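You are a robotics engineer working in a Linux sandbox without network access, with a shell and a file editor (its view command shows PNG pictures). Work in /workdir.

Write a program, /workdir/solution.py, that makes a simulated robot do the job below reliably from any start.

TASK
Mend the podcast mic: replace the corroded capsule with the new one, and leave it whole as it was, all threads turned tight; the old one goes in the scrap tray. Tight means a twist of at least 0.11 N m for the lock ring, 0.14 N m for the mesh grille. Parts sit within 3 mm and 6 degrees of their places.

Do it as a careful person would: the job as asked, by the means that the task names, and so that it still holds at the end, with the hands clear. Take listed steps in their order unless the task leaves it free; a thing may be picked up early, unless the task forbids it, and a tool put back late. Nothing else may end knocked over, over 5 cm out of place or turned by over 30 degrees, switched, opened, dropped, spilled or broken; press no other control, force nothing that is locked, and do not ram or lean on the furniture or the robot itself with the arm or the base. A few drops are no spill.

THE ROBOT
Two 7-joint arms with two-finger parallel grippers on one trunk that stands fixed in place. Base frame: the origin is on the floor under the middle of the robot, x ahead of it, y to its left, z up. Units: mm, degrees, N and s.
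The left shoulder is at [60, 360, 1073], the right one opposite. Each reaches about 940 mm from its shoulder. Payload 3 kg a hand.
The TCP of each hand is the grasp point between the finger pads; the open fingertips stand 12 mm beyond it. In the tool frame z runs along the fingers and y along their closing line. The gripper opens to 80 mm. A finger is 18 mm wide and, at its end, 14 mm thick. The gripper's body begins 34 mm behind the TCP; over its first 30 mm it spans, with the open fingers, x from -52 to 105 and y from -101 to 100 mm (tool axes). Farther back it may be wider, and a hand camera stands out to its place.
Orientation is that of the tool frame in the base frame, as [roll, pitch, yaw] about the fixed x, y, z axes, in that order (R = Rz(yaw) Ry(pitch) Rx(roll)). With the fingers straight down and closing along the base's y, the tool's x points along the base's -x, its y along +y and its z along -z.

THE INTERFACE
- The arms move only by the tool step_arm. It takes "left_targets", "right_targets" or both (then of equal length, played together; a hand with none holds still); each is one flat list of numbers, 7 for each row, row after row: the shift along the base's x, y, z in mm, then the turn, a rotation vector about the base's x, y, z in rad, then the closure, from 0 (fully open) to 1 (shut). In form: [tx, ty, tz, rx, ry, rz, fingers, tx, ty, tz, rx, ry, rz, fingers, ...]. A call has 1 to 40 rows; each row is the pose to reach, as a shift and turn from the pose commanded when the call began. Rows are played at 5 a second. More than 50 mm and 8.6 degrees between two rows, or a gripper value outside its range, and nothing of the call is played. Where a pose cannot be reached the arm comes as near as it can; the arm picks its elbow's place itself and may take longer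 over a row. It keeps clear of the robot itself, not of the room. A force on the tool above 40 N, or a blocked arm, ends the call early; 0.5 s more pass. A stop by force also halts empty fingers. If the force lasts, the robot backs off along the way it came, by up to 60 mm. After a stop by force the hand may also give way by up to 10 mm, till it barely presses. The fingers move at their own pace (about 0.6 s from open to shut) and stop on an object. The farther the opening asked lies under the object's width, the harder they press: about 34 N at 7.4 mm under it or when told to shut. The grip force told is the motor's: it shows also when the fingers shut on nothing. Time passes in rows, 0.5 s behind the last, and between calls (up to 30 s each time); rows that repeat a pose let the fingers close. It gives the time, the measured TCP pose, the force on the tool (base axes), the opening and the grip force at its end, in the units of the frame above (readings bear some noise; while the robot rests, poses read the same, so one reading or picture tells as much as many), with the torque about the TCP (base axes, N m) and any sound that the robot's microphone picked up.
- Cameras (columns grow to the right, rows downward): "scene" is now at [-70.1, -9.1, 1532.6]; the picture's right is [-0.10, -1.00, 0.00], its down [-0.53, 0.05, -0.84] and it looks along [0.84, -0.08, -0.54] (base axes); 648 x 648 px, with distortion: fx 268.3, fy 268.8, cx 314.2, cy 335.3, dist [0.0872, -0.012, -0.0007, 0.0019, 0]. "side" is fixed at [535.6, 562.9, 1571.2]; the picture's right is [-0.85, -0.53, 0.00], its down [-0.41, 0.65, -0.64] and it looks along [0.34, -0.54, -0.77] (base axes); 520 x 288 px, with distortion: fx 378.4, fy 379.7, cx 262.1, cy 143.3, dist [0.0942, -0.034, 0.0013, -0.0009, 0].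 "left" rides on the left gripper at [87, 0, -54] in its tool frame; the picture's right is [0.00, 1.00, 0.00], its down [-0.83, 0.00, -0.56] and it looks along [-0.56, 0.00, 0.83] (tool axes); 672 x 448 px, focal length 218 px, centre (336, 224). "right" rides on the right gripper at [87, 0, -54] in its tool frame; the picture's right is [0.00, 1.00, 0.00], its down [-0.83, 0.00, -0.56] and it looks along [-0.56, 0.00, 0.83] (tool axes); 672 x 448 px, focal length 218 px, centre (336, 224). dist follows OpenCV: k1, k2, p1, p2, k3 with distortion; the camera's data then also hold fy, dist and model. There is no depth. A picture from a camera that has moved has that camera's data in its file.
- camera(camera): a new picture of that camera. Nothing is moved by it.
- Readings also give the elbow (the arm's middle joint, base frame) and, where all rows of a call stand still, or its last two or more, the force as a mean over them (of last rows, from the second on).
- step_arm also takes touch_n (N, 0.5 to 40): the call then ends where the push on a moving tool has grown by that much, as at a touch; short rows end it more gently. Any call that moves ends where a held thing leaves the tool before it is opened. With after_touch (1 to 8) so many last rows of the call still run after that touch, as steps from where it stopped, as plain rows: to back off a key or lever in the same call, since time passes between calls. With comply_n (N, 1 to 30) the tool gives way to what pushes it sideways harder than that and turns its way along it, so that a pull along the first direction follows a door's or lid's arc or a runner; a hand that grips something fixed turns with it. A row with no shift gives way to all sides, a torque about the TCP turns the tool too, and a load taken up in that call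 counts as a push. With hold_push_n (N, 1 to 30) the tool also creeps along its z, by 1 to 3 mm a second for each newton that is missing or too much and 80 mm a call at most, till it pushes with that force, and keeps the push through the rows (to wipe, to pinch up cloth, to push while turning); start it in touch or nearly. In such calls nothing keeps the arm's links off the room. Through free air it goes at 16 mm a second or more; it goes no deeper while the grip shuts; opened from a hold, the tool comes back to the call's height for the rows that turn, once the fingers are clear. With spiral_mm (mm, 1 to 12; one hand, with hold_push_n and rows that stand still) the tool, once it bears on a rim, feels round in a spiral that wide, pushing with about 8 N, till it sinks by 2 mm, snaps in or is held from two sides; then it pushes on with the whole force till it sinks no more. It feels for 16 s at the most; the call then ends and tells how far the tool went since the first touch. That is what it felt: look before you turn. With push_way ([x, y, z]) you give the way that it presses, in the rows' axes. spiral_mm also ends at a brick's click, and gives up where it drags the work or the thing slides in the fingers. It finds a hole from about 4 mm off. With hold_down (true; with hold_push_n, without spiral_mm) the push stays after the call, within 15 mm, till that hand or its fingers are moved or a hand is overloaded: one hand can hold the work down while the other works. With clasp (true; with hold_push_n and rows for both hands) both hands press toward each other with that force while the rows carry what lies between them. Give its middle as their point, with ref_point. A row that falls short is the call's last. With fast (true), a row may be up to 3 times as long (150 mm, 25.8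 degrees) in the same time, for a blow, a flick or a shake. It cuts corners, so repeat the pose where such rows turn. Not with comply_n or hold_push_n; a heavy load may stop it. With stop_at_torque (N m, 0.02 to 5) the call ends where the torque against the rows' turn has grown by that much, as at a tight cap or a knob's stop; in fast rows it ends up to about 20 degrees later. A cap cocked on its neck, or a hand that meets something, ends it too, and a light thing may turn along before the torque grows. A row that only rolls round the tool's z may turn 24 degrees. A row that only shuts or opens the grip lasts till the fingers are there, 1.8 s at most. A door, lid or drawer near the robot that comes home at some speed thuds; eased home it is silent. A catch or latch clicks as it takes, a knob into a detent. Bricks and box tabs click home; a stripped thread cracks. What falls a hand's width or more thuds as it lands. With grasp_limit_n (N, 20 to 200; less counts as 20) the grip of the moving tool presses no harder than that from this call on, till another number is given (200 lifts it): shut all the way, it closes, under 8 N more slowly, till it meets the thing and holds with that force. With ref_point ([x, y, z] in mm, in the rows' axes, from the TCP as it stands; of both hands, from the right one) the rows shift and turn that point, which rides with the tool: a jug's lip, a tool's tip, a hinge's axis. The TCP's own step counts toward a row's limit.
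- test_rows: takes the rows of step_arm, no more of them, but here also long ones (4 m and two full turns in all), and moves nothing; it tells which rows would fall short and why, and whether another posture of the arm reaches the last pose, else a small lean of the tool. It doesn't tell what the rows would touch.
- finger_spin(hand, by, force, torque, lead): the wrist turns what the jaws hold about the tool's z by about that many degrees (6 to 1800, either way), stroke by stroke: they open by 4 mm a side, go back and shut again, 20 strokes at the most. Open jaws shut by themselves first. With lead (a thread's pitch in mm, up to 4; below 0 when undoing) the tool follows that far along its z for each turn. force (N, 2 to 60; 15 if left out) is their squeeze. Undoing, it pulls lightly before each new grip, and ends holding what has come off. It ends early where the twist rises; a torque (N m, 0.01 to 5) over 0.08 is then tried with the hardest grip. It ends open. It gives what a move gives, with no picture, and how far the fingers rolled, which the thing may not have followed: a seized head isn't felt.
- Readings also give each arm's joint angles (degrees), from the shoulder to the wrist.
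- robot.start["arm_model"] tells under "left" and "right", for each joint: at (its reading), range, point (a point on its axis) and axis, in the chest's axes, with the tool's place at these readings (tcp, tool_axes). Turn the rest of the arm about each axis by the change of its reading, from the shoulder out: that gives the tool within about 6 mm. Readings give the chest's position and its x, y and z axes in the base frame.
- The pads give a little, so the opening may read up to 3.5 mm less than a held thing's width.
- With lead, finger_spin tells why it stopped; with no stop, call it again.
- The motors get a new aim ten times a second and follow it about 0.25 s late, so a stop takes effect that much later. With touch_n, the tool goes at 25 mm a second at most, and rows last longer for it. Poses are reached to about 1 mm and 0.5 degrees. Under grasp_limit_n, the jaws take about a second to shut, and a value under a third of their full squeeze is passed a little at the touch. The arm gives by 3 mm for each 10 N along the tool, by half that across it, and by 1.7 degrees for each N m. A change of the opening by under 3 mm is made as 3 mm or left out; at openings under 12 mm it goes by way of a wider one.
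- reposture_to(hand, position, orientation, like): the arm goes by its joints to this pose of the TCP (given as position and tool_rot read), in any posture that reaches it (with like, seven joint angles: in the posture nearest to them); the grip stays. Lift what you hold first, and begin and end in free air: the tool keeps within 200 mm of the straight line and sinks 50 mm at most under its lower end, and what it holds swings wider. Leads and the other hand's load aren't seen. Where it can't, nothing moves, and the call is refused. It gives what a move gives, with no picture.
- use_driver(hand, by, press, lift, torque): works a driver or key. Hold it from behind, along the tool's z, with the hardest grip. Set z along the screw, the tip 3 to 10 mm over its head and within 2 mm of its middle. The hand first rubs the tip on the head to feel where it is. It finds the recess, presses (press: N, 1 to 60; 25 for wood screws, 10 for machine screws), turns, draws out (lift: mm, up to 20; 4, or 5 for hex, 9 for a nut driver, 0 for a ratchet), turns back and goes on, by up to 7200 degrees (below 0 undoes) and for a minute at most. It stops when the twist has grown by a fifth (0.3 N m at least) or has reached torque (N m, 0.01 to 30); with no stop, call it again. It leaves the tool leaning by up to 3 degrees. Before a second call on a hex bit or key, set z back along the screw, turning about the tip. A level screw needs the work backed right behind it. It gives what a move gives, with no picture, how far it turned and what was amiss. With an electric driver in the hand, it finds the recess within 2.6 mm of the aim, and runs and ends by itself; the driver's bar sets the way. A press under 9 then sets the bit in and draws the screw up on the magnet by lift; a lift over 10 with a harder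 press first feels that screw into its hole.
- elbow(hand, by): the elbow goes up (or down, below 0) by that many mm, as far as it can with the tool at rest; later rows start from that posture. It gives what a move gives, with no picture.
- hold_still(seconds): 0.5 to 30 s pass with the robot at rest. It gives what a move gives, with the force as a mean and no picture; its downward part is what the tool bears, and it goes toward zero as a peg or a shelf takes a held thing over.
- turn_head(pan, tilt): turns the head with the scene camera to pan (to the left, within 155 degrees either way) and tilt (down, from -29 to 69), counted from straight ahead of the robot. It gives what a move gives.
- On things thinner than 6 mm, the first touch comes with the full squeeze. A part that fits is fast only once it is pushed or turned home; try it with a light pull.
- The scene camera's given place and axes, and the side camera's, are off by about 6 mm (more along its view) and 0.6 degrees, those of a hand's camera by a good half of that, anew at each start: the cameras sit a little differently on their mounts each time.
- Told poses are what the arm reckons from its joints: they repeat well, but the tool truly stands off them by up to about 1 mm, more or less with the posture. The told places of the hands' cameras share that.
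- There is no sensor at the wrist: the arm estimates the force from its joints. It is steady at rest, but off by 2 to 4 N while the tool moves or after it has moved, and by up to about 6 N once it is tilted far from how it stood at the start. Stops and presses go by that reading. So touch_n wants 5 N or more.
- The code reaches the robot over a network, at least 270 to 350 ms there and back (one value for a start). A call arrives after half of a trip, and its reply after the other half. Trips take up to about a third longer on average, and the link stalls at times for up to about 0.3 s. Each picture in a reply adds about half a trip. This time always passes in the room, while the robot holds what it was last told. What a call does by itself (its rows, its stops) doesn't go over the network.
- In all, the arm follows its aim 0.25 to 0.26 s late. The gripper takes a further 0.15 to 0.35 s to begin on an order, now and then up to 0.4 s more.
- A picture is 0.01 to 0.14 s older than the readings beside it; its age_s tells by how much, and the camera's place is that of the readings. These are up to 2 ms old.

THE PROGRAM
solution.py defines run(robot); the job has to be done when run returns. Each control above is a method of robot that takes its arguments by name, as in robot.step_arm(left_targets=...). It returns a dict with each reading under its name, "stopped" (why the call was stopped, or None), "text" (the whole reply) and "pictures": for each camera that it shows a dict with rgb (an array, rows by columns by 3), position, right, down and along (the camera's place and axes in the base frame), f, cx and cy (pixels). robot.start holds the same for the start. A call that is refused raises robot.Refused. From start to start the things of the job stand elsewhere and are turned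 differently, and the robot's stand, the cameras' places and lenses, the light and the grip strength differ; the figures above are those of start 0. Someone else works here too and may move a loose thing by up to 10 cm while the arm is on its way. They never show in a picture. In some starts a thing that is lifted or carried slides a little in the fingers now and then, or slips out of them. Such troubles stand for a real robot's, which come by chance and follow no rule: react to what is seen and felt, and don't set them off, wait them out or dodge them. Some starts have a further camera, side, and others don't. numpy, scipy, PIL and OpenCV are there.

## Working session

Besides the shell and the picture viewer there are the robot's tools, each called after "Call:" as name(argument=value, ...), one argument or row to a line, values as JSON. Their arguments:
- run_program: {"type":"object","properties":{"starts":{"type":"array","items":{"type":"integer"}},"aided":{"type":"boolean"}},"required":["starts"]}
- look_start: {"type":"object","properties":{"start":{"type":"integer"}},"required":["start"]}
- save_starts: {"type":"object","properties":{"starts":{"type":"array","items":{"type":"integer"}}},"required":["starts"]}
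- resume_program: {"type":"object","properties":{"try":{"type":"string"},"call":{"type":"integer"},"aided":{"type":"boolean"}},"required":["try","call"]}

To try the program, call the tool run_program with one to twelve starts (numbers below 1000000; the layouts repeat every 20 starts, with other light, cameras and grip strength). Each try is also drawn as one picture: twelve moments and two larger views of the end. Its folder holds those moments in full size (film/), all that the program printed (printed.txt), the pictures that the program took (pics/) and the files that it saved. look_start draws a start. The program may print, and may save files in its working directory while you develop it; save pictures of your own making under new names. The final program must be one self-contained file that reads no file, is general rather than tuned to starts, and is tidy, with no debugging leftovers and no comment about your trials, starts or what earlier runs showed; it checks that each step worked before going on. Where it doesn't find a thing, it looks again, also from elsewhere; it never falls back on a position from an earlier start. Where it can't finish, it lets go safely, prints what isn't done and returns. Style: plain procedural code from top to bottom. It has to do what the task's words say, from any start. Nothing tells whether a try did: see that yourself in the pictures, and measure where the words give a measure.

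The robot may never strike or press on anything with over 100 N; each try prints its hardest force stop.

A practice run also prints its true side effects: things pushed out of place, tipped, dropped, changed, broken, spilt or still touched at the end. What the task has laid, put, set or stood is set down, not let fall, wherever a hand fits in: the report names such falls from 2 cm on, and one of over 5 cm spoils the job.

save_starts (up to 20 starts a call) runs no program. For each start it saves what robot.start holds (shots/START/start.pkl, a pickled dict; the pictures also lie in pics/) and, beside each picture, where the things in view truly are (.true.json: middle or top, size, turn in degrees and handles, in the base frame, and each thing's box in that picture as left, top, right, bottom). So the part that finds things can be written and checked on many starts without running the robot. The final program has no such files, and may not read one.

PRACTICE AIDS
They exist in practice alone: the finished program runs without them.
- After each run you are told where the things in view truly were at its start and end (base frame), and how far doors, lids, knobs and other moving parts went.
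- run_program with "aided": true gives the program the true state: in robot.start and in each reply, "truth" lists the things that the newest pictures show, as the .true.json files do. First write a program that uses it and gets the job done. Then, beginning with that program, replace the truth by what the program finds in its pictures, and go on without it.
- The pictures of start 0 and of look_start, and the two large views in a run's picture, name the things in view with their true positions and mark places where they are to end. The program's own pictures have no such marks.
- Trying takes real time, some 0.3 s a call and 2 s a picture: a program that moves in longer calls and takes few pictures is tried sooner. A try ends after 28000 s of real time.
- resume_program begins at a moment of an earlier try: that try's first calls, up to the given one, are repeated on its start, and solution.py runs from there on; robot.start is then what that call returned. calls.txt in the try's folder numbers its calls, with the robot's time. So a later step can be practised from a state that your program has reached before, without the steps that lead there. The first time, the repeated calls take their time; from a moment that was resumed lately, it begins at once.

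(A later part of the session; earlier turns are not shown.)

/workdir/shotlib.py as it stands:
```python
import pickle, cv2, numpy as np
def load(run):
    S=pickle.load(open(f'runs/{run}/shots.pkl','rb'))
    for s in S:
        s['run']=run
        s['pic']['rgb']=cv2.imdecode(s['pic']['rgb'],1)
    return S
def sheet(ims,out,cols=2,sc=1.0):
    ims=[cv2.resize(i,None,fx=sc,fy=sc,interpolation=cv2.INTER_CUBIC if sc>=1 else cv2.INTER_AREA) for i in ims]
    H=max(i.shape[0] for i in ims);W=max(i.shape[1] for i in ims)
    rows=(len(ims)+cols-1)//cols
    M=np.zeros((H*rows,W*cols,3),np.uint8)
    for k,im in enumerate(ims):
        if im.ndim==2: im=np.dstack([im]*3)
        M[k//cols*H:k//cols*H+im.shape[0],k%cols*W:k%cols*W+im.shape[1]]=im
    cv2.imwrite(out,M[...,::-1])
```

```bash
cd /workdir; cat src/d_plan.py
```

```text
# ---------------------------------------------------------------- planning

def cell_of(points):
    """Cell indices of places, in the order that sample takes."""
    return (np.asarray(points)[..., 1::-1] - CELLS[0, 0, ::-1]) / CELL


def cells_within(xy, radius):
    return np.linalg.norm(CELLS - xy[:2], axis=2) <= radius


def tray_cells():
    return cv2.fillConvexPoly(np.zeros(CELLS.shape[:2], np.uint8), np.rint(cell_of(world["tray"])).astype(np.int32), 1) > 0


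def chart():
    """Work out the open desk and the height of the clutter from what has been seen bare."""
    bare = world["bare"] | ndimage.binary_dilation(tray_cells(), iterations=4)
    for name, foot in things.items():
        bare |= cells_within(foot, PARTS[name]["radius"] + 20)
    world["bare"] = bare
    filled = ndimage.binary_fill_holes(bare)
    labels, _ = ndimage.label(ndimage.binary_opening(filled, np.ones((13, 13))))
    world["top"] = top = labels == sample(labels, cell_of(things["mic"]))
    world["open"] = top & bare
    # Whatever hides the desk behind it may rise as steeply as a leaflet on a stand.
    row = np.arange(len(bare))[:, None]
    behind = (row - np.maximum.accumulate(np.where(filled, row, -1), axis=0)) * CELL
    tall = np.where(np.maximum.accumulate(top, axis=0), np.minimum(15 + 1.4 * behind, 280), 0)
    world["clutter"] = np.where(bare, 0, np.where(filled, 20, tall))


def mic_shape():
    """The cylinders of the mic with the parts that are on it now."""
    parts = [PARTS[name] for name in world["stack"]]
    return MIC_BODY + [(part["radius"], part["seat"], part["seat"] + part["height"]) for part in parts]


def mic_height():
    return max(top for _, _, top in mic_shape())


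def obstacles(*ignore, margin=2):
    """The height above which the hand is clear, for each cell, with a margin of so many cells."""
    heights = world["clutter"].copy()
    if "tray" not in ignore:
        heights[tray_cells()] = TRAY_HEIGHT
    for name, foot in things.items():
        shape = mic_shape() if name == "mic" else [(PARTS[name]["radius"], 0, PARTS[name]["height"])]
        for radius, _, top in shape[:int(name == "mic")] if name in ignore else shape:
            heights = np.maximum(heights, top * cells_within(foot, radius + 2))
    return world["desk"] + ndimage.maximum_filter(np.where(heights > 0, heights + 2.5 * margin, 0), 2 * margin + 1)


def finger_points(opening):
    """Points on the underside of the fingers, in tool axes."""
    return np.array([(x, side * (opening / 2 + y), z) for x in (-9, 9) for side in (-1, 1)
                     for y, z in ((0, 12), (14, 12), (22, -8), (36, -26))], float)


def hand_points(opening):
    """Points on the underside of the fingers, the gripper, its camera and the wrist, in tool axes."""
    body = [(x, y, z) for y in range(-102, 103, 17) for x, z in ((22, -34), (0, -34), (-22, -34), (-52, -52))]
    camera = [(x, y, -42) for x in range(30, 106, 15) for y in (-14, 14)]
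    wrist = [radius * heading(angle) + [0, y, z] for angle in range(0, 360, 15)
             for radius, y, z in ((50, 0, -105), (90, 0, -110), (60, -88, -190), (60, 88, -190))]
    return np.vstack([finger_points(opening), body, camera, wrist])


def load_points(name, foot, axes, pose):
    """Points on the rims of a part, in the axes of a tool that grips it at this pose."""
    rims = np.array([radius * heading(angle) + end * UP for radius, *ends in PARTS[name]["shape"] for end in ends
                     for angle in range(0, 360, 30)])
    return tool(*pose[3:]).inv().apply(foot + rims @ axes.T - pose[:3])


def hang(points, pitch):
    """How far points that ride with the tool reach below the TCP."""
    return -tool(0, pitch).apply(points)[:, 2].min()


def lowest(pose, heights, points):
    """The lowest height of the TCP at which points that ride with the tool are clear at this pose."""
    points = tool(*pose[3:]).apply(points)
    return np.max(sample(heights, cell_of(points + pose[:3])) - points[:, 2])


def grip_height(name, pitch):
    """The TCP's height on an upright part, such that the fingertips' corners stay above its foot."""
    return max(PARTS[name]["grip"], 2.5 + hang(finger_points(0), pitch))


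def grip_opening(name):
    return min(PARTS[name]["gap"] + 26, 80)


def travel(hand, pos, yaw, pitch=0.0):
    """Go to a pose, or as near above it as is clear, keeping over everything on the way."""
    arm = arms[hand]
    heights, points = obstacles(), hand_points(reading[hand + "_finger_gap"])
    if arm["held"]:
        points = np.vstack([points, arm["load"]])
    else:
        # Someone may have moved the mic, and a lost part may stand anywhere, even on top of it.
        lost = max([PARTS[name]["height"] for name in world["lost"]], default=0)
        heights = np.maximum(heights, world["desk"] + mic_height() + lost * cells_within(things["mic"], 45))
    here, goal = pose_of(hand), np.array([*pos, yaw, pitch])
    way = goal - here
    path = np.linspace(here, goal, int(max(np.linalg.norm(way[:2]) / 15, np.hypot(*way[3:]) / 7.4)) + 2)
    clear = ndimage.maximum_filter1d([lowest(pose, heights, points) + CLEARANCE for pose in path], 5)
    # Up first, and from there on only down.
    path[:, 2] = np.maximum.accumulate(np.maximum(path[:, 2], clear)[::-1])[::-1]
    if path[0, 2] > here[2] + 1:
        move(hand, path[0, :3], step=6 if arm["held"] else 40)
    if not follow(hand, path[1:]):
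        raise Trouble(f"the {hand} arm was stopped on its way: {reading['stopped'] or 'out of reach'}")


def park(hand):
    """Get an arm out of the way."""
    arm = arms[hand]
    rest = arm["shoulder"] + [390, np.sign(arm["shoulder"][1]) * 80, -45]
    if np.linalg.norm(arm["pos"] - rest) > 10:
        travel(hand, np.maximum(arm["pos"], [0, -np.inf, world["desk"] + 160]), arm["yaw"], arm["pitch"])
        travel(hand, rest, 0.0)


def other(hand):
    return HANDS[1 - HANDS.index(hand)]


def reaches(hand, pose):
    low, high = arms[hand]["roll"]
    return low + 20 < pose[3] - bearing(hand, pose) < high - 20 and slack(hand, pose[:3], tool(*pose[3:])) > 12


def yaws_at(hand, pos, pitch):
    """The yaws that the arm reaches at a place, those with the wrist toward the shoulder first."""
    turns = sorted(range(-195, 196, 15), key=lambda turn: abs(abs(turn) - 180 * (pitch < 0)))
    return [yaw for yaw in bearing(hand, pos) + np.array(turns) if reaches(hand, np.array([*pos, yaw, pitch]))]


def yaw_for(hand, name, foot, pitch, *ignore, margins=(2, 1, 0)):
    """A yaw at which the hand reaches an upright part at this place and is clear of the rest, or None."""
    pos = foot + grip_height(name, pitch) * UP
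    yaws, points = yaws_at(hand, pos, pitch), hand_points(grip_opening(name))
    for margin in margins if yaws else ():
        heights = obstacles(name, *ignore, margin=margin)
        for yaw in yaws:
            if lowest(np.array([*pos, yaw, pitch]), heights, points) < pos[2]:
                return yaw
    return None


def best_grip(hand, name, *places):
    """The hand and the tilt for holding a part upright at all (foot, ignored thing) places, or None."""
    grips = sorted(product(HANDS, TILTS), key=lambda grip: abs(grip[1]) + 15 * (grip[0] != hand))
    for margin, (h, pitch) in product((2, 1, 0), grips):
        if all(yaw_for(h, name, foot, pitch, ignore, margins=[margin]) is not None for foot, ignore in places):
            return h, pitch
    return None


def spots(name, near):
    """Free places on the desk for a part, those that are roomy and close to near first."""
    room = ndimage.distance_transform_edt(world["open"] & ~tray_cells()) * CELL
    crowding = np.maximum(85 - room, 0)
    for neighbour, foot in things.items():
        if neighbour != name:
            apart = np.linalg.norm(CELLS - foot[:2], axis=2)
            room = np.minimum(room, apart - PARTS[neighbour]["radius"] - 15)
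            crowding += np.maximum((140 if {name, neighbour} & {"mic", "grille"} else 90) - apart, 0)
    cost = np.linalg.norm(CELLS - near[:2], axis=2) + 3 * crowding
    cost[room < PARTS[name]["radius"] + 20] = np.inf
    cost[::2] = cost[:, ::2] = np.inf
    for index in np.argsort(cost, axis=None)[:np.isfinite(cost).sum()]:
        yield np.array([*CELLS.reshape(-1, 2)[index], world["desk"]])


def free_spot(name, near, *grips):
    """The best free place where each (hand, pitch) can hold the part upright."""
    for foot in spots(name, near):
        if (all(slack(hand, foot, tool(bearing(hand, foot), abs(pitch))) > 25 for hand, pitch in grips)
                and all(yaw_for(hand, name, foot, pitch, margins=[2]) is not None for hand, pitch in grips)):
            return foot
    raise Trouble(f"there is no free place for the {PARTS[name]['label']}")


def azimuth(vector):
    return np.degrees(np.arctan2(vector[1], vector[0]))


def tilt_of(axis):
    return np.degrees(np.arccos(np.clip(axis[2], -1, 1)))


def fallen_grips(name, middle, axis):
    """Ways to grip a part that lies anyhow, across it or end to end: cost, hand, pose, width."""
    part = PARTS[name]
    across = middle + part["hold"] * axis * (1 if tilt_of(axis) < 135 else -1)
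    ways = [(turn, across, part["gap"]) for turn in range(-360, 361, 15 if abs(axis[2]) > 0.98 else 180)]
    if abs(axis[2]) < 0.2 and name != "grille":
        ways += [(turn, middle, part["height"]) for turn in range(-270, 271, 180)]
    for margin in (1, 0):
        heights = obstacles(margin=margin)
        for hand, (turn, pos, width), pitch in product(HANDS, ways, TILTS):
            pose = np.array([*pos, azimuth(axis) + turn, pitch])
            if reaches(hand, pose):
                pose[2] = max(pos[2], lowest(pose, heights, hand_points(width + 16)) + 1.5)
                if pose[2] - hang(finger_points(0), pitch) < pos[2] - 4:
                    cost = 30 * (1 - margin) + 20 * (not arms[hand]["calibrated"]) + pose[2] - pos[2]
                    yield cost + 0.1 * abs(pitch) - slack(hand, pose[:3], tool(*pose[3:])) / 100, hand, pose, width


def endings(axis, load):
    """Tilts of the hand at which a held part can be set down: cost, pitch."""
    for pitch in range(-60, 28, 3):
        tilt = tilt_of(tool(0, pitch).apply(axis))
        lacks = round(tilt / 90)
        if abs(tilt - 90 * lacks) < 14:
            touch = max(hang(load, pitch), hang(finger_points(0), pitch))
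            if touch < hang(load, pitch) + 8 and hang(hand_points(0), pitch) <= touch:
                yield 100 * lacks + abs(tilt - 90 * lacks) + 0.1 * abs(pitch), pitch


def landings(hand, name, near, axis, load, pitch):
    """Poses at which to set a held part down. If it is to lie, the hand must be able to turn it on from there."""
    heights, points = obstacles(), hand_points(80)
    height = max(hang(load, pitch), hang(points, pitch)) + 1
    for foot in islice(spots(name, near), 0, 300, 3):
        outward = bearing(hand, foot)
        # Tilted far outward, the wrist would sink to the desk.
        for turn in sorted(range(-135, 136, 15), key=lambda turn: abs(abs(turn) - 100 * (pitch < 0))):
            poses = [np.array([*foot + height * UP, outward + turn, pitch])]
            lies = tool(*poses[0][3:]).apply(axis)
            if abs(lies[2]) < 0.5:
                aside = (azimuth(-lies) - outward + 180) % 360 - 180
                poses.append(np.array([*foot + 20 * UP, outward + aside, max(TILTS)]))
            if all(reaches(hand, pose) and lowest(pose, heights, points) < pose[2] for pose in poses):
                yield poses[0]


def plan_turn(name, middle, axes):
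    """The move that gets a part nearest to upright: hand, pose and width of the grip, load, pose of the landing."""
    plans = []
    for cost, hand, pose, width in fallen_grips(name, middle, axes[:, 2]):
        load = load_points(name, foot_at(name, middle, axes), axes, pose)
        axis = tool(*pose[3:]).inv().apply(axes[:, 2])
        plans += [(cost + more, hand, pose, width, load, axis, pitch) for more, pitch in sorted(endings(axis, load))[:1]]
    above = np.array([0, 0, 80, 0, 0])
    for _, hand, pose, width, load, axis, pitch in sorted(plans, key=lambda plan: plan[0])[:40]:
        park(other(hand))
        if playable(hand, [pose + above, pose]):
            for goal in islice(landings(hand, name, middle, axis, load, pitch), 8):
                if playable(hand, [pose + above, pose, goal + above / 2, goal]):
                    return hand, pose, width, load, goal
    raise Trouble(f"the {PARTS[name]['label']} lies where it cannot be taken up")
```

```bash
cd /workdir; cat src/e_job.py
```

```text
# ---------------------------------------------------------------- finding the things

def survey():
    """Find the mic and the tray from above the desk's front, and map the desk."""
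    middle = (arms["left"]["pos"][1] + arms["right"]["pos"][1]) / 2
    views = []
    for ahead, aside in ((600, 0), (540, 130), (540, -130), (650, 0)):
        # The hand that leads the way goes first, so that the two keep apart.
        for hand in HANDS[::1 if aside >= 0 else -1]:
            move(hand, [ahead, middle + aside + 180 * np.sign(arms[hand]["shoulder"][1]), 980], 0, 15)
        views += [look(hand) for hand in HANDS]
        if "mic" not in things:
            best = 0.7
            for height in range(668, 813, 12):
                feet = grid(np.array([750, middle, height]), 450, 4)
                score = sum(likeness(view, "mic", feet) for view in views[-2:])
                if score.max() > best:
                    best, things["mic"], world["desk"] = score.max(), feet[np.argmax(score)], height
        if "mic" in things:
            for view in views:
                map_bare_desk(view)
            trays = [tray for tray in map(locate_tray, views) if tray is not None]
            if trays:
                world["tray"] = max(trays, key=lambda tray: cv2.contourArea(tray.astype(np.float32)))
                return chart()
    raise Trouble("the mic and the scrap tray were not both found")


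def views_round(hand, place, height=190, back=0):
    """Look at a place on the desk from four sides."""
    turns = bearing(hand, place) + np.array([85, 0, -85, -170]) * arms[hand]["sense"]
    for yaw in turns[::1 if abs(turns[0] - arms[hand]["yaw"]) < abs(turns[-1] - arms[hand]["yaw"]) else -1]:
        travel(hand, within_reach(hand, place - back * heading(yaw) + height * UP, DOWN, 20), yaw)
        view = look(hand)
        map_bare_desk(view)
        yield view


def vantages(hand, place):
    """Places on the desk to look round from, this one first."""
    way = bearing(hand, place)
    for ahead, aside in ((0, 0), (-120, 0), (-40, 170), (-40, -170)):
        yield np.array([*place[:2], world["desk"]]) + ahead * heading(way) + aside * heading(way + 90)


def find_mic(hand):
    """Look round until two views agree on where the mic stands."""
    seen = []
    for vantage in vantages(hand, things["mic"]):
        for view in views_round(hand, vantage):
            foot = locate(view, "mic", things["mic"], 150)
            if foot is not None and any(np.linalg.norm(foot - earlier) < 4 for earlier in seen):
                things["mic"] = foot
                return chart()
            seen += [] if foot is None else [foot]
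    raise Trouble("the mic was not found")


def search(hand, name, near):
    """Look round for a part in any attitude, then at close range; returns its middle and its axes."""
    part = PARTS[name]
    for vantage in vantages(hand, near):
        views = list(views_round(hand, vantage))
        if not any(locate(view, "mic", things["mic"], 4) is not None for view in views):
            find_mic(hand)
        chart()
        places = list(islice(suspects(views, name, vantage), 3))
        if np.linalg.norm(near - things["mic"]) < 70:
            heights = np.arange(part["seat"] + part["height"] / 2, mic_height() + part["height"] / 2 + 12, 18)
            places += [things["mic"] + height * UP for height in heights]
        fits = sorted((locate_anyhow(views, name, place) for place in places), key=lambda fit: -rate(views, name, *fit).sum())
        for fit in fits: log('   wide', fit[0], tilt_of(fit[1][:, 2]), rate(views, name, *fit) * 100)
        for middle, _ in fits[:2]:
            close = list(views_round(hand, middle, 95, 50))
            fit = locate_anyhow(close, name, middle)
            score = np.sort(rate(close, name, *fit))
            log('FOUND', name, fit[0], tilt_of(fit[1][:, 2]), azimuth(fit[1][:, 2]), score * 100, 'true', _TRUE.get(name, {}).get('centre'), _TRUE.get(name, {}).get('tilt'))
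            if score[-2] > part["sure"] and score.mean() > 0.8 * part["sure"]:
                return fit
    raise Trouble(f"the {part['label']} was not found")


def in_place(hand, name, view=None):
    """Update where a thing stands; returns whether it was about where it was thought to be."""
    foot = locate(view or look(hand), name, things[name], 12)
    if foot is not None:
        things[name] = foot
    elif name == "mic":
        find_mic(hand)
    else:
        lose(name, hand, things[name])
        raise Trouble(f"the {PARTS[name]['label']} is not standing where it was")
    return foot is not None


def feel_desk(hand):
    """Take the desk's height by touching it with the fingertips."""
    for _ in range(3):
        spot = free_spot("ring", things["mic"], (hand, 0))
        travel(hand, spot + 140 * UP, bearing(hand, spot))
        foot = locate(look(hand), "mic", things["mic"], 130)
        if foot is None or np.linalg.norm(foot - things["mic"]) < 25:
            break
        things["mic"] = foot
    travel(hand, spot + 140 * UP, yaw_for(hand, "ring", spot, 0))
    jaws(hand, 20)
    lower(hand, arms[hand]["pos"][2] - spot[2] - 40, speed=25, force=8)
    if not lower(hand, 60, speed=12):
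        raise Trouble("the desk was not felt where it was seen")
    world["desk"] = measured(hand)[0][2] - 13.2
    for foot in things.values():
        foot[2] = world["desk"]
    rise(hand, 40)
    jaws(hand, 80)


def calibrate(hand, name):
    """Work out how the hand's camera sits on its mount from several views of one thing; returns the views."""
    for _ in range(3):
        sightings = []
        for turn, height in ((0, 190), (-165, 150), (80, 160), (-60, 135)):
            pos = within_reach(hand, things[name] + height * UP, DOWN, 15)
            travel(hand, pos, bearing(hand, pos) + turn * arms[hand]["sense"])
            view = look(hand)
            foot = locate(view, name, things[name], 25 if sightings else 125)
            if foot is not None:
                things[name] = foot
                foot = foot + refine([view], name, lambda x: (foot + x, UPRIGHT, None), [3, 3, 3])
                sightings.append((view, edges(view, name, foot, UPRIGHT, 2)))
        if len(sightings) >= 3:
            x = solve(sightings, lambda x: (things[name] + [*x[:2], 0], UPRIGHT, x[2:]),
                      [30, 30, 3, 3, 3, 0.3, 0.3, 0.3])
            things[name], arms[hand]["lens"] = things[name] + [*x[:2], 0], x[2:]
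            views = [view for view, _ in sightings]
            checks = [locate(view, name, things[name], 4) for view in views]
            if all(foot is not None and np.linalg.norm(foot - things[name]) < 1.2 for foot in checks):
                arms[hand]["calibrated"] = True
                for view in views:
                    map_bare_desk(view)
                chart()
                return views
            arms[hand]["lens"] = np.zeros(6)
    raise Trouble(f"the {hand} camera's views of the {PARTS[name]['label']} do not agree")


# ---------------------------------------------------------------- handling the parts

def foot_of(name):
    return things["mic"] + PARTS[name]["seat"] * UP if name in world["stack"] else things[name]


def grip(hand, name, width=None):
    """Shut the fingers; returns whether they hold something of the part's width."""
    jaws(hand, 0, GRIP)
    gap = reading[hand + "_finger_gap"]
    if abs(gap - (width or PARTS[name]["gap"])) < 6:
        arms[hand].update(held=name, width=gap)
    return bool(arms[hand]["held"])


def grasp(hand, name, pitch=0):
    """Take hold of an upright part on the desk or on the mic."""
    part, base = PARTS[name], "mic" if name in world["stack"] else name
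    park(other(hand))
    if not arms[hand]["calibrated"]:
        calibrate(hand, base)
    for _ in range(4):
        yaw = yaw_for(hand, name, foot_of(name), pitch, base)
        if yaw is None:
            raise Trouble(f"the {part['label']} is out of reach")
        travel(hand, foot_of(name) + (part["height"] + 35) * UP, yaw, pitch)
        jaws(hand, grip_opening(name))
        if not in_place(hand, base):
            continue
        if base != "mic":
            move(hand, foot_of(name) + (part["height"] + 60) * UP)
            in_place(hand, base)
        goal = foot_of(name) + grip_height(name, pitch) * UP
        move(hand, goal + (part["height"] - part["grip"] + 22) * UP)
        touched = lower(hand, arms[hand]["pos"][2] - goal[2], speed=25, force=10)
        seen = None if touched else locate(look(hand), base, things[base], 6)
        if seen is not None and np.linalg.norm(seen - things[base]) < 3:
            settle(hand, goal)
            if grip(hand, name):
                arms[hand]["load"] = load_points(name, foot_of(name), UPRIGHT, pose_of(hand))
                things.pop(name, None)
                return
            jaws(hand, grip_opening(name))
    lose(name, hand, foot_of(name))
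    raise Trouble(f"the {part['label']} could not be gripped")


def let_go(hand):
    jaws(hand, min(reading[hand + "_finger_gap"] + 14, 80))
    rise(hand, 50, step=15)


def carry(hand, foot, *ignore):
    """Bring the held part over a place."""
    name, pitch = arms[hand]["held"], round(arms[hand]["pitch"])
    travel(hand, foot + grip_height(name, pitch) * UP, yaw_for(hand, name, foot, pitch, *ignore), pitch)


def set_down(hand, ground):
    """Lower the held part until something bears it, and let it go."""
    arm = arms[hand]
    goal, before = ground + hang(arm["load"], arm["pitch"]), np.inf
    while lower(hand, arm["pos"][2] - goal + 10, speed=10):
        # A touch well above the ground counts only once it is felt there again.
        height = measured(hand)[0][2]
        if height < goal + 3 or height > before - 1.5:
            return let_go(hand)
        before = height
    raise Trouble(f"nothing bore the {PARTS[arm['held']]['label']} where it was to stand")


def put_aside(hand, near, *grips):
    name = arms[hand]["held"]
    foot = free_spot(name, near, (hand, round(arms[hand]["pitch"])), *grips)
    carry(hand, foot)
    set_down(hand, foot[2])
    things[name] = foot
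    in_place(hand, name)


def turn_up(name, middle, axes):
    """Take a part that lies anyhow and set it down nearer to upright; returns the place."""
    hand, pose, width, load, goal = plan_turn(name, middle, axes)
    log('PLAN', hand, pose, width, goal)
    travel(hand, pose[:3] + 45 * UP, *pose[3:])
    jaws(hand, width + 16)
    lower(hand, arms[hand]["pos"][2] - pose[2], speed=15, force=7)
    if measured(hand)[0][2] > pose[2] + 4 or not grip(hand, name, width):
        let_go(hand)
        raise Trouble(f"the {PARTS[name]['label']} could not be gripped as it lies")
    arms[hand]["load"] = load
    travel(hand, goal[:3], *goal[3:])
    set_down(hand, world["desk"])
    travel(hand, within_reach(hand, goal[:3] + 150 * UP, DOWN, 20), goal[3])
    reading.update(robot.elbow(hand=hand, by=300))
    return goal[:3]


def recover(name):
    """Look for a part, and note where it stands or else turn it toward upright."""
    hand, near = world["lost"][name]
    park(other(hand))
    jaws(hand, 80)
    middle, axes = search(hand, name, near)
    foot = foot_at(name, middle, axes)
    upright = tilt_of(axes[:, 2]) < 15
    if upright and np.linalg.norm(foot - things["mic"] - (PARTS[name]["seat"] + 1) * UP) < 5:
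        world["stack"].append(name)
        world.update(fast=False, turned=0)
    elif name == "old" and sample(tray_cells(), cell_of(middle)) and middle[2] < world["desk"] + TRAY_HEIGHT:
        world["scrapped"] = True
    elif upright and abs(foot[2] - world["desk"]) < 5:
        things[name] = np.array([*foot[:2], world["desk"]])
    else:
        return lose(name, hand, turn_up(name, middle, axes))
    del world["lost"][name]
    chart()


# ---------------------------------------------------------------- the steps of the job

def lift_off(hand):
    """Ease the held part up, slowly enough that the mic stays down; returns whether it came off."""
    start, aim = measured(hand)[0][2], arms[hand]["pos"]
    for _ in range(8):
        rise(hand, 1, step=0.3)
        if measured(hand)[0][2] > start + 1.5:
            break
    move(hand, aim + 8 * UP, step=1)
    lift = 2 + refine([look(hand)], "mic", lambda x: (things["mic"] + 2 * UP + x, UPRIGHT, None), [3, 3, 5])[2]
    log('lift', lift)
    if lift > 2.5:
        move(hand, aim, step=2)
        return False
    world["stack"].remove(arms[hand]["held"])
    return True


def unscrew(hand, name):
    grasp(hand, name)
    # Pressed on the desk, the mic does not turn along while the thread is loosened.
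    rise(hand, -8, step=2)
    move(hand, arms[hand]["pos"], arms[hand]["yaw"] + 30)
    rise(hand, 8, step=2)
    left = THREAD_TURN - 10
    for _ in range(12):
        left -= spin(hand, name, -np.clip(left, 60, 720))
        if (arms[hand]["held"] or left < 10 and grip(hand, name)) and lift_off(hand):
            return
    raise Trouble(f"the {PARTS[name]['label']} does not come off its thread")


def pull_off(hand, name, pitch=0):
    grasp(hand, name, pitch)
    if not lift_off(hand):
        raise Trouble(f"the {PARTS[name]['label']} is stuck")


def seat(hand):
    """Carry the held part over the mic and lower it into its place, or onto the start of its thread."""
    name = arms[hand]["held"]
    part = PARTS[name]
    goal = world["desk"] + part["seat"] + part["grip"] + (name in TIGHT) * THREAD_TURN / 360 * THREAD_PITCH
    travel(hand, np.array([*things["mic"][:2], goal]), bearing(hand, things["mic"]))
    if not in_place(hand, "mic"):
        raise Trouble("the mic has been moved")
    settle(hand, np.array([*things["mic"][:2], arms[hand]["pos"][2]]))
    before = np.inf
    while True:
        lower(hand, arms[hand]["pos"][2] - goal + 6, force=5)
        above = measured(hand)[0][2] - goal
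        log('seat', name, above)
        if above < 2.5:
            world["stack"].append(name)
            return world.update(fast=False, turned=0)
        if above > before - 2:
            rise(hand, 8, step=0.5)
            raise Trouble(f"the {part['label']} does not go onto the mic")
        before = above
        play(hand, [(0 * UP, 0 * UP, 0)] * 2, hold_push_n=6, spiral_mm=3)
        take_measured_pose(hand)
        rise(hand, 1)


def press_home(hand, name):
    rise(hand, -8, step=1)
    rise(hand, 8, step=2)


def screw_tight(hand, name):
    """Run the held part down its thread, then turn it until the wrist feels the full twist."""
    rise(hand, -1.5, step=2)
    while world["turned"] < THREAD_TURN - 60:
        world["turned"] += max(spin(hand, name, THREAD_TURN - 40 - world["turned"], torque=TIGHT[name]), 10)
        if "twist" in str(reading["stopped"]):
            break
    if world["turned"] < THREAD_TURN - 180:
        spin(hand, name, -world["turned"] - 90)
        world["turned"] = 0
        raise Trouble(f"the {PARTS[name]['label']} binds on its thread")
    let_go(hand)
    grasp(hand, name)
    for _ in range(8):
        # Pressed on the desk, the mic does not turn along.
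        rise(hand, -6, step=2)
        last = spin(hand, name, 80, torque=TIGHT[name])
        if "torque asked" in str(reading["stopped"]) and last < 6:
            return
        if not grip(hand, name):
            break
    raise Trouble(f"the {PARTS[name]['label']} does not come tight")


def make_fast(hand, name):
    if not arms[hand]["held"]:
        grasp(hand, name)
    (screw_tight if name in TIGHT else press_home)(hand, name)
    let_go(hand)
    view = look(hand)
    if in_place(hand, "mic", view) and locate(view, name, foot_of(name), 3) is None:
        lose(name, hand, things["mic"])
        raise Trouble(f"the {PARTS[name]['label']} is not seen in its place")
    world["fast"] = True


def shift_mic(hand, goal):
    """Carry the whole mic a short way, just over the desk."""
    places = [(foot + PARTS["grille"]["seat"] * UP, "mic") for foot in (things["mic"], goal)]
    hand, pitch = reachable(best_grip(hand, "grille", *places), "mic")
    grasp(hand, "grille", pitch)
    rise(hand, 8, step=2)
    move(hand, arms[hand]["pos"] + goal - things["mic"], step=5)
    rise(hand, -8, step=1.5)
    let_go(hand)
    things["mic"] = goal
    in_place(hand, "mic")


def reachable(grip, name):
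    if grip is None:
        raise Trouble(f"no hand reaches the {PARTS[name]['label']}")
    return grip


def tray_middle():
    return np.array([*world["tray"].mean(axis=0), world["desk"] + TRAY_FLOOR])


def over_tray(hand):
    """Whether the picture shows the tray's red all round the place below the held part."""
    view = look(hand)
    at = pixels(view, np.array([tray_middle() + 28 * heading(angle) for angle in range(0, 360, 15)]))
    clear = sample(view["clear"], at)
    log('red', sample(view["is"]["red"], at)[clear].mean())
    return sample(view["is"]["red"], at)[clear].sum() > 0.7 * clear.sum()


def find_tray(hand):
    for vantage in vantages(hand, tray_middle()):
        for tray in map(locate_tray, views_round(hand, vantage)):
            if tray is not None:
                world["tray"] = tray
                return chart()
    raise Trouble("the scrap tray was not found")


def scrap(hand):
    """Take the corroded capsule to the tray, or to a place from which the other hand can."""
    on_mic = "old" in world["stack"]
    start, goal = (foot_of("old"), "mic" if on_mic else None), (tray_middle(), "tray")
    direct = best_grip(hand, "old", start, goal)
    hand, pitch = direct or reachable(best_grip(hand, "old", start), "old")
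    (pull_off if on_mic else grasp)(hand, "old", pitch)
    if not direct:
        return put_aside(hand, (start[0] + goal[0]) / 2, reachable(best_grip(hand, "old", goal), "old"))
    carry(hand, *goal)
    if not over_tray(hand):
        put_aside(hand, start[0])
        return find_tray(hand)
    set_down(hand, goal[0][2])
    if locate(look(hand), "old", goal[0], 15) is None:
        return lose("old", hand, goal[0])
    world["scrapped"] = True


def fit(hand, name):
    """Put a part on the mic, or first bring it to where the working hand can take it upright."""
    start = things[name]
    if yaw_for(hand, name, start, 0) is None:
        fetcher, pitch = reachable(best_grip(hand, name, (start, None)), name)
        grasp(fetcher, name, pitch)
        put_aside(fetcher, (things["mic"] + start) / 2, (hand, 0))
    else:
        grasp(hand, name)
        seat(hand)
        make_fast(hand, name)


def empty_hands():
    """Put down whatever a step that went wrong has left in a hand."""
    for hand in HANDS:
        name = arms[hand]["held"]
        if name in world["stack"]:
            lower(hand, 12)
            let_go(hand)
        elif name:
            put_aside(hand, arms[hand]["pos"])
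            lose(name, hand, things[name])


def advance():
    """Do the step that comes next, as things stand now; returns whether there was one."""
    stack, hand = world["stack"], max(HANDS, key=lambda h: slack(h, things["mic"], DOWN))
    near = within_reach(hand, things["mic"] + 60 * UP, DOWN, 25) - 60 * UP
    empty_hands()
    if world["lost"]:
        recover(next(iter(world["lost"])))
    elif stack == BROKEN and np.linalg.norm(near - things["mic"]) > 8:
        world.setdefault("home", things["mic"])
        shift_mic(hand, near)
    elif "old" in stack[:-1]:
        (unscrew if stack[-1] in TIGHT else pull_off)(hand, stack[-1])
        put_aside(hand, things["mic"])
    elif not world["scrapped"]:
        scrap(hand)
    elif stack and not world["fast"]:
        make_fast(hand, stack[-1])
    elif stack != MENDED:
        fit(hand, MENDED[len(stack)])
    elif np.linalg.norm(world.get("home", things["mic"]) - things["mic"]) > 8:
        shift_mic(hand, world["home"])
    else:
        return False
    return True


def get_ready():
    survey()
    hand = max(HANDS, key=lambda h: slack(h, things["mic"], DOWN))
    park(other(hand))
    feel_desk(hand)
    calibrate(hand, "mic")
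    lose("new", hand, things["mic"])


def mend():
    get_ready()
    setbacks = 0
    for _ in range(90):
        try:
            if not advance():
                return
        except Trouble as trouble:
            log("TROUBLE", trouble)
            setbacks += 1
            if setbacks > 20:
                raise
    raise Trouble("the job takes too many steps")


def run(the_robot):
    global robot
    robot = the_robot
    set_up_arms()
    world.update(bare=np.zeros(CELLS.shape[:2], bool), stack=list(BROKEN), lost={}, scrapped=False, fast=True)
    try:
        mend()
        print("done")
    except Trouble as trouble:
        print("Not done:", trouble)
    for hand in HANDS:
        if arms[hand]["pos"][0] > 520:
            look(hand)
            park(hand)
```

```bash
cd /workdir; cat src/y_drop.py src/z_dev.py; cat dev.sh drop.sh mk.sh exp.sh LL ev.py; cat t12.py t9.py t8.py t6.py; ls
```

```text
# ---- practice only: let go of carried parts at random moments
_rng = None
_drops = dict(grille=2, liner=2, ring=2, old=1, new=2)
_play = play
def play(hand, rows, **options):
    global _rng
    import inspect
    _rng = _rng or np.random.default_rng(int(robot.start['left_position'][0] * 10) + int(robot.start['pictures']['left']['rgb'].sum() % 9973))
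    name = arms[hand]['held']
    st = [f.function for f in inspect.stack(0)[1:6]]
    if name and name not in world['stack'] and 'travel' in st and 'move' not in st and 'turn_up' not in st and _drops[name] and len(rows) > 2 and _rng.random() < 0.6:
        _drops[name] -= 1
        k = int(_rng.integers(0, min(len(rows), 9)))
        if 'seat' in st: k = max(len(rows) - 3 - k, 0)
        log('DROP', name, k, len(rows))
        w = min(arms[hand]['width'] + 8, 80)
        rows = rows[:k] + [(s, t, w) for s, t, _ in rows[k:k + 3]]
        rows += [rows[-1]] * 2 + [(rows[-1][0] + 30 * UP, rows[-1][1], w)] + [(rows[-1][0] + 60 * UP, rows[-1][1], 0)] * 5
    return _play(hand, rows, **options)

# ---- development wrapper (not part of the final program)
import pickle as _pickle, json as _json
_LOG = open('log.txt', 'w')
_SHOTS = []
_KNOWN = ('time_s', 'left_', 'right_', 'chest', 'head', 'left joints', 'right joints', 'stops so')
def log(*a):
    _LOG.write(' '.join(str(np.round(x, 1).tolist()) if isinstance(x, (np.ndarray, np.floating, float)) else str(x) for x in a) + '\n'); _LOG.flush()
_SHORT = {'podcast mic': 'mic', 'new capsule': 'new', 'corroded capsule': 'old', 'pop liner': 'liner', 'lock ring': 'ring', 'mesh grille': 'grille', 'scrap tray': 'tray'}
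class _Spy:
    def __init__(self, r):
        self._r = r; self.start = r.start; self.Refused = r.Refused; self.n = 0; self.seen = {}
    def __getattr__(self, name):
        def call(**kw):
            import inspect
            st = [f.function for f in inspect.stack(0)[1:10] if f.function not in ('play', 'run', '_run', 'follow', 'move', 'mend', 'advance', 'jaws', 'rise', '<module>', '_run_code', '_run_module_as_main','<genexpr>')]
            self.n += 1
            r = getattr(self._r, name)(**kw)
            ch = {}
            for t in r.get('truth', []):
                if t['name'] in _SHORT:
                    v = [int(x) for x in t['centre']] + [int(t['yaw']), int(t['tilt'])]
                    if self.seen.get(t['name']) != v:
                        self.seen[t['name']] = v; ch[_SHORT[t['name']]] = v
            if name == 'test_rows':
                log('#%d' % self.n, 'test', r['text'][:110])
            elif name == 'camera':
                h = kw['camera']
                p = r['pictures'][h]
                _SHOTS.append(dict(call=self.n, hand=h, pic={k: (cv2.imencode('.png', v)[1] if k == 'rgb' else v) for k, v in p.items()}, truth=r.get('truth'), by=st,
                                   pos=reading.get(h + '_position'), rot=reading.get(h + '_tool_rot'), gap=reading.get(h + '_finger_gap')))
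                _TRUE.update({_SHORT[t['name']]: t for t in r.get('truth', []) if t['name'] in _SHORT})
                _SHOTS[-1].update(lens=arms[h]['lens'].copy(), held=arms[h]['held'], desk=world.get('desk'), stack=list(world.get('stack', [])), things={k: v.copy() for k, v in things.items()}, lost=dict(world.get('lost', {})), tray=world.get('tray'), bare=np.packbits(world['bare']) if 'bare' in world else None, yaw=arms[h]['yaw'], pitch=arms[h]['pitch'])
                log('#%d' % self.n, 'cam%d' % (len(_SHOTS) - 1), h[0], '<'.join(st[1:3]), ch or '')
            else:
                h = kw.get('hand') or ('left' if 'left_targets' in kw else 'right')
                extra = [l.replace('stopped in row', 'STOP').replace('the commanded pose is now the measured one', 'M')[:120] for l in r['text'].split('\n') if not l.startswith(_KNOWN)]
                opt = {k: v for k, v in kw.items() if 'targets' not in k}
                j = r[h + '_joint angles']
                log('#%d' % self.n, r['time_s'], '<'.join(st[:3]), h[0], r[h + '_position'], r[h + '_tool_rot'], 'F', r[h + '_ft_force'], 'Mz', r[h + '_moment'][2], 'gap', r[h + '_finger_gap'], 'e%d' % r[h + '_elbow'][2], 'j', int(j[2]), int(j[3]), int(j[6]), opt or '', extra or '')
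            return r
        return call
_TRUE = {}
_locate = locate
def locate(view, name, near, radius, *a, **k):
    f = _locate(view, name, near, radius, *a, **k)
    t = _TRUE.get(name)
    log('   loc', name, radius, None if f is None else f, '' if f is None else 'score %.2f' % likeness(view, name, f[None])[0], '' if f is None or not t else 'err', '' if f is None or not t else f[:2] - t['centre'][:2])
    return f
_run = run
def run(r):
    try:
        _run(_Spy(r))
    except Exception:
        import traceback; log('CRASH', traceback.format_exc()); raise
    finally:
        _pickle.dump(_SHOTS, open('shots.pkl', 'wb'))
        _pickle.dump((world, things, arms), open('state.pkl', 'wb'))
cd /workdir; ./mk.sh src/a_head.py src/a_parts.py src/b_move.py src/c_see.py src/d_plan.py src/e_job.py src/z_dev.py
cd /workdir; ./mk.sh src/a_head.py src/a_parts.py src/b_move.py src/c_see.py src/d_plan.py src/e_job.py src/y_drop.py src/z_dev.py
#!/bin/bash
cd /workdir; cat "$@" > solution.py; python3 -m py_compile solution.py
cd /workdir; ./mk.sh src/a_head.py src/a_parts.py src/b_move.py src/c_see.py src/d_plan.py src/e_job.py src/x_exp.py src/x1.py src/z_dev.py
#!/usr/bin/env python3
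# compact log: LL run [regex to keep] [from call] [to call]
import sys,re,glob
d=sorted(glob.glob(f'/workdir/runs/{sys.argv[1]}*'))[-1]
pat=sys.argv[2] if len(sys.argv)>2 else '.'
a=int(sys.argv[3]) if len(sys.argv)>3 else 0; b=int(sys.argv[4]) if len(sys.argv)>4 else 1e9
n=0
for l in open(d+'/log.txt'):
    m=re.match(r'#(\d+) ',l)
    if m: n=int(m.group(1))
    if not a<=n<=b or not re.search(pat,l): continue
    l=l.rstrip().replace(', ',',')
    m=re.match(r'#(\d+) [\d.]+ (\S*) (\w) (\S+) \[(\S+),(\S+),(\S+)\] F (\S+) Mz (\S+) gap (\S+) \S+ j (\S+) (\S+) (\S+) (.*)',l)
    if m:
        g=m.groups(); ex=re.sub(r'\{.*?\}','',g[13]); ex=re.sub(r' \(\w+ hand\): the force on the tool changed.*','t',ex)
        l=f"#{g[0]} {'<'.join(x[:7] for x in g[1].split('<')[:2])} {g[2]}{g[3]} y{float(g[6]):.0f} F{g[7]} M{g[8]} g{g[9]} {ex.strip()[:90]}"
    print(l.replace('.0,',',').replace('.0]',']')[:210])
#!/usr/bin/env python3
import sys,glob,re
d=sorted(glob.glob(f'/workdir/runs/{sys.argv[1]}*'))[-1]; lim=int(sys.argv[2]) if len(sys.argv)>2 else 60
a=int(sys.argv[3]) if len(sys.argv)>3 else 0
n=0;c=0;k=0
for l in open(d+'/log.txt'):
    m=re.match(r'#(\d+) (cam(\d+))?',l)
    if m:
        n=int(m.group(1))
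        if m.group(3): c=int(m.group(3))
    if n>=a and re.match('DROP|FOUND|PLAN|TROUBLE|CRASH',l) and 'slipped out' not in l:
        l=re.sub(r'(\d)\.\d',r'\1',l.rstrip().replace(', ',','))
        print(f'#{n}/c{c}',l[:150]); k+=1
        if k>=lim: break
from vt import *
def R(tilt,az): return Rotation.from_euler('yz',[tilt,az],degrees=True).as_matrix()
def restore(run,cam,S=None):
    S=S or load(run); s=S[cam]; real_arms(int(run.split('start')[1])%20)
    world.clear(); things.clear()
    world.update(desk=s['desk'],stack=s['stack'],lost=s['lost'],tray=s['tray'],bare=np.unpackbits(s['bare'])[:CELLS[...,0].size].reshape(CELLS.shape[:2])>0)
    things.update(s['things']); chart(); arms[s['hand']].update(calibrated=True,lens=s['lens']); return S
def mark(im,p,sc=3,col=(0,255,0)):
    c=cell_of(np.array(p,float)); H,W=CELLS.shape[:2]
    cv2.circle(im,(int((W-1-c[0]+.5)*sc),int((H-1-c[1]+.5)*sc)),6,col,-1); return im
if __name__=='__main__':
    ims=[]
    for run,cam,p in (('041_start3',135,(751,170)),('041_start10',184,(757,141)),('041_start15',76,(675,235))):
        restore(run,cam); print(things); ims.append(mark(mapimg(),p)[120:440,150:750])
    sheet(ims,'pics/maps.png',2)
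from t6 import *
from t8 import groups
FLIP=np.diag([1.,-1,-1])
S,G=groups('040_start9')
for name,idx,az in G:
    V=setup(S,idx,name); t=V[-1]['truth'][name]; c=np.array(t['centre'],float)
    t0=time.time(); sd=list(islice(suspects(V,name,c*[1,1,0]+[20,20,world["desk"]]),5)); ts=time.time()-t0
    k=int(np.argmin([np.linalg.norm((p-c)[:2]) for p in sd]))
    t0=time.time(); m,ax=locate_anyhow(V,name,sd[k]); t1=time.time()-t0
    m2,ax2=polish(V,name,m,ax@FLIP)
    print(name,t['tilt'],'az%.0f'%az,'seed#%d/%d'%(k,len(sd)),np.round(sd[k]-c).astype(int),'| err',np.round(m-c,1),'tilt %.0f az %.0f'%(tilt_of(ax[:,2]),azimuth(ax[:,2])),np.round(rate(V,name,m,ax),2),'flip',np.round(rate(V,name,m2,ax2),2),"ev %.0f %.0f"%(evidence(V,name,m,ax),evidence(V,name,m2,ax2)),"%.0fs %.0fs"%(ts,t1))
from vt import *
import re
def crop(v,c,wmm=45,S=200):
    p=pixels(v,np.array(c,float)); w=wmm*v['f']/((np.array(c)-v['origin'])@v['axes'][2]); k=S/2/w
    M=np.array([[k,0,-k*(p[0]-w)],[0,k,-k*(p[1]-w)]])
    return cv2.warpAffine(v['raw'],M,(S,S),flags=cv2.INTER_CUBIC)[::-1,::-1]
def groups(run):
    S=load(run); G=[]; cams=[]
    for l in open(f'runs/{run}/log.txt'):
        m=re.match(r'#\d+ cam(\d+)',l)
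        if m: cams.append(int(m.group(1)))
        if l.startswith('RESULT'):
            w=l.split(); G.append((w[1],cams[-4:],float(w[4])))
    return S,G
if __name__=='__main__':
    S,G=groups('040_start9'); ims=[]
    for name,idx,az in [G[i] for i in (1,4,8,9,11,12)]:
        for i in idx:
            arms['left']['lens']=S[i]['lens']; v=mkview(S[i]); ims.append(crop(v,v['truth'][name]['centre'],40 if name!='grille' else 55))
    sheet(ims,'pics/fallen2.png',8)
from vt import *
import glob
def setup(S,idx,name):
    world.clear(); things.clear()
    s=S[idx[-1]]; world.update(desk=s['desk'],stack=[n for n in s['stack'] if n!=name],bare=np.zeros(CELLS.shape[:2],bool)); things.update({k:v for k,v in s['things'].items() if k!=name})
    V=[]
    for i in idx:
        h=S[i]['hand']; arms[h]['lens']=[x for x in S if x['hand']==h][-1]['lens']
        v=mkview(S[i]); map_bare_desk(v); V.append(v)
    world['bare']|=cells_within(things['mic'],80); world['lost']={}
    w=pickle.load(open(f'runs/{S[0]["run"]}/state.pkl','rb'))[0]; world['tray']=w['tray']; world['bare']=w['bare'].copy(); chart()
    return V
def tilt(ax): return np.degrees(np.arccos(np.clip(ax[2,2],-1,1)))
def test(run,idx,name,S=None,K=3):
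    S=S or load(run); V=setup(S,idx,name)
    t=[v['truth'][name] for v in V if name in v['truth']][-1]
    t0=time.time(); out=[]
    for k,p in zip(range(K),suspects(V,name,things['mic'])):
        sc,m,ax=locate_anyhow(V,name,p)
        out.append(f"seed{np.round(p-t['centre']).astype(int).tolist()} {np.round(sc,2).tolist()} err{np.round(m-t['centre'],1).tolist()} tilt {tilt(ax):.0f}")
    print(run,name,'true tilt',t['tilt'],'%.0fs'%(time.time()-t0)); print('   '+'\n   '.join(out))
if __name__=='__main__':
    test('033_start12',[44,45,46,47],'new')
    for r in ('033_start8','033_start11'):
        S=load(r)
        idx=[i for i,s in enumerate(S) if 'calibrate' in s['by']][:4]
        test(r,idx,'new',S)
        idx=[i for i,s in enumerate(S) if 'views_round' in s['by']]; print(idx)
        if r[-1]=='8': test(r,idx[:4],'grille',S)
L
LL
__pycache__
dev.sh
drop.sh
e1.py
e2.py
ev.py
exp.sh
lib.py
mk.sh
mont.py
pics
rs.py
runs
shotlib.py
shots
solution.py
src
src_v1
src_v2
start0
summ.py
t1.py
t10.py
t11.py
t12.py
t2.py
t3.py
t4.py
t5.py
t6.py
t7.py
t8.py
t9.py
v.py
vt.py
```

```bash
cd /workdir; cat vt.py; cat t11.py; for r in 041_start3 041_start10 041_start15; do echo $r; ./ev.py $r 200 | grep -i "FOUND grille" | head -20; done
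```

```text
# offline harness: loads the vision source
import numpy as np, cv2, pickle, sys, time
from shotlib import *
for f in ('a_head','a_parts','b_move','c_see','d_plan'): exec(open(f'src/{f}.py').read())
for h in HANDS: arms[h]=dict(lens=np.zeros(6))
NAMES={'podcast mic': 'mic', 'new capsule': 'new', 'corroded capsule': 'old', 'pop liner': 'liner', 'lock ring': 'ring', 'mesh grille': 'grille', 'scrap tray': 'tray'}
def mkview(s):
    v=prepare(s['hand'],s['pic'],np.array(s['pos'],float),Rotation.from_euler('xyz',s['rot'],degrees=True),s['gap'])
    v['truth']={NAMES[t['name']]:t for t in (s['truth'] or []) if t['name'] in NAMES}; v['raw']=s['pic']['rgb']; return v
def tfoot(v,n):
    t=v['truth'][n]; return np.array([*t['centre'][:2],t['foot_top_z'][0]],float)
def overlay(v,items,box=None,sc=4):
    im=v['raw']
    ats=[]
    for n,foot,rot in items:
        _,at,nr,sh,us=projected(v,n,foot[None],rot,2.0); ats.append(at[0][us[0]])
    A=np.concatenate(ats)
    if box is None:
        c=(A.min(0)+A.max(0))/2; w=max(np.ptp(A,axis=0).max()/2+12,25); box=[int(c[0]-w),int(c[1]-w),int(2*w)]
    x0,y0,w=box; S=320; k=S/w
    M=np.array([[k,0,-k*(x0-.5)-.5],[0,k,-k*(y0-.5)-.5]])
    o=cv2.warpAffine(im,M,(S,S),flags=cv2.INTER_CUBIC)
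    for p in A@M[:,:2].T+M[:,2]: cv2.circle(o,(int(p[0]*8),int(p[1]*8)),6,(255,0,255),-1,cv2.LINE_AA,3)
    return o[::-1,::-1].copy()

def real_arms(start=0):
    global robot
    class R: pass
    robot=R(); robot.start=pickle.load(open(f'shots/{start}/start.pkl','rb')); set_up_arms()
def mapimg(sc=3):
    im=np.zeros(CELLS.shape[:2]+(3,),np.uint8)
    im[world['open']]=(200,200,200); h=obstacles()-world['desk']
    im[...,0]=np.where(h>0,np.clip(80+h,0,255),im[...,0]); im[h>0,1]=np.where(world['bare'][h>0],120,0); im[h>0,2]=0
    return cv2.resize(im[::-1,::-1],None,fx=sc,fy=sc,interpolation=cv2.INTER_NEAREST)
from t6 import *
from t8 import groups
S,G=groups('040_start9'); name,idx,az=G[-1]
V=setup(S,idx,name); t=V[-1]['truth'][name]; c=np.array(t['centre'],float)
m,ax=locate_anyhow(V,name,c); 
if abs(azimuth(ax[:,2])+161)>30: ax=ax@FLIP
base=list(PARTS['grille']['rims'])
for z in range(6,58,2):
    PARTS['grille']['rims']=base+[(24,z,0,False)]; e=evidence(V,name,m,ax); PARTS['grille']['rims']=base
    print(z,'%.0f'%(e-evidence(V,name,m,ax)),end=' | ')
for r in (18,19,20,21,22):
    PARTS['grille']['rims']=base+[(r,0,-1,True)]; e=evidence(V,name,m,ax); PARTS['grille']['rims']=base
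    print('r',r,'%.0f'%(e-evidence(V,name,m,ax)),end=' | ')
041_start3
#85/c25 FOUND grille [656,-25,772] 74 76 [44,46,46,48] true [657,-27,771] 106
#124/c33 FOUND grille [651,-78,764] 92 52 [42,46,49,54] true [652,-78,764] 90
#162/c41 FOUND grille [633,-96,770] 0 129 [45,46,51,51] true [634,-96,770] 0
041_start10
#87/c25 FOUND grille [663,195,764] 91 -52 [30,33,42,49] true [661,197,764] 90
#124/c33 FOUND grille [656,204,764] 88 -105 [41,43,50,51] true [656,207,764] 90
#160/c41 FOUND grille [624,206,774] 3 79 [54,56,60,63] true [656,207,764] 90
#660/c173 FOUND grille [650,157,771] 0 5 [41,49,51,60] true [650,157,770] 180
#690/c184 FOUND grille [759,141,765] 90 -18 [34,36,47,53] true [756,142,764] 90
#708/c192 FOUND grille [759,141,765] 90 -18 [30,37,47,52] true [756,142,764] 90
#726/c200 FOUND grille [756,141,765] 89 160 [40,42,44,53] true [756,142,764] 90
#745/c208 FOUND grille [756,141,765] 89 160 [36,39,47,52] true [756,142,764] 90
#764/c216 FOUND grille [759,141,765] 89 -18 [31,35,44,49] true [756,142,764] 90
#782/c224 FOUND grille [759,141,765] 89 -18 [30,41,45,49] true [756,142,764] 90
#800/c232 FOUND grille [759,141,765] 90 -19 [36,39,43,55] true [756,142,764] 90
#818/c240 FOUND grille [759,141,765] 90 -18 [32,39,44,52] true [756,142,764] 90
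#836/c248 FOUND grille [759,141,765] 90 -18 [32,37,42,53] true [756,142,764] 90
#854/c256 FOUND grille [759,141,765] 90 -18 [30,35,43,52] true [756,142,764] 90
#872/c264 FOUND grille [759,141,765] 89 -19 [30,41,44,49] true [756,142,764] 90
#890/c272 FOUND grille [759,141,765] 90 -18 [28,38,42,52] true [756,142,764] 90
#908/c280 FOUND grille [759,141,765] 89 -18 [36,41,44,54] true [756,142,764] 90
041_start15
#88/c25 FOUND grille [738,98,764] 89 87 [27,35,46,48] true [737,96,764] 90
#126/c33 FOUND grille [715,93,773] 2 73 [49,55,56,60] true [737,96,764] 90
#1389/c253 FOUND grille [758,285,773] 2 -115 [50,53,53,56] true [758,285,770] 180
#1434/c266 FOUND grille [710,107,773] 2 99 [47,48,55,61] true [808,207,885] 180
#1498/c285 FOUND grille [712,104,773] 2 48 [54,54,54,55] true [808,207,885] 180
#1553/c301 FOUND grille [709,106,773] 2 48 [47,52,52,61] true [709,106,770] 180
#1599/c314 FOUND grille [700,115,772] 2 51 [49,49,50,56] true [700,114,770] 180
#1654/c330 FOUND grille [711,105,773] 2 134 [47,54,55,55] true [806,205,885] 180
#1718/c349 FOUND grille [711,105,773] 2 143 [45,57,58,59] true [711,105,770] 180
#1773/c365 FOUND grille [711,106,772] 2 87 [42,50,55,55] true [711,105,770] 180
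#1837/c384 FOUND grille [711,106,773] 2 62 [51,53,54,57] true [711,105,770] 180
#1892/c400 FOUND grille [711,105,773] 1 94 [49,50,56,58] true [711,105,770] 180
#1938/c413 FOUND grille [711,106,773] 1 66 [49,51,52,53] true [807,206,885] 180
#1983/c426 FOUND grille [700,115,772] 1 34 [48,48,52,54] true [700,115,770] 180
#2038/c442 FOUND grille [701,115,772] 1 68 [52,53,53,57] true [701,115,770] 180
#2084/c455 FOUND grille [701,115,772] 2 54 [48,50,54,54] true [701,115,770] 180
```

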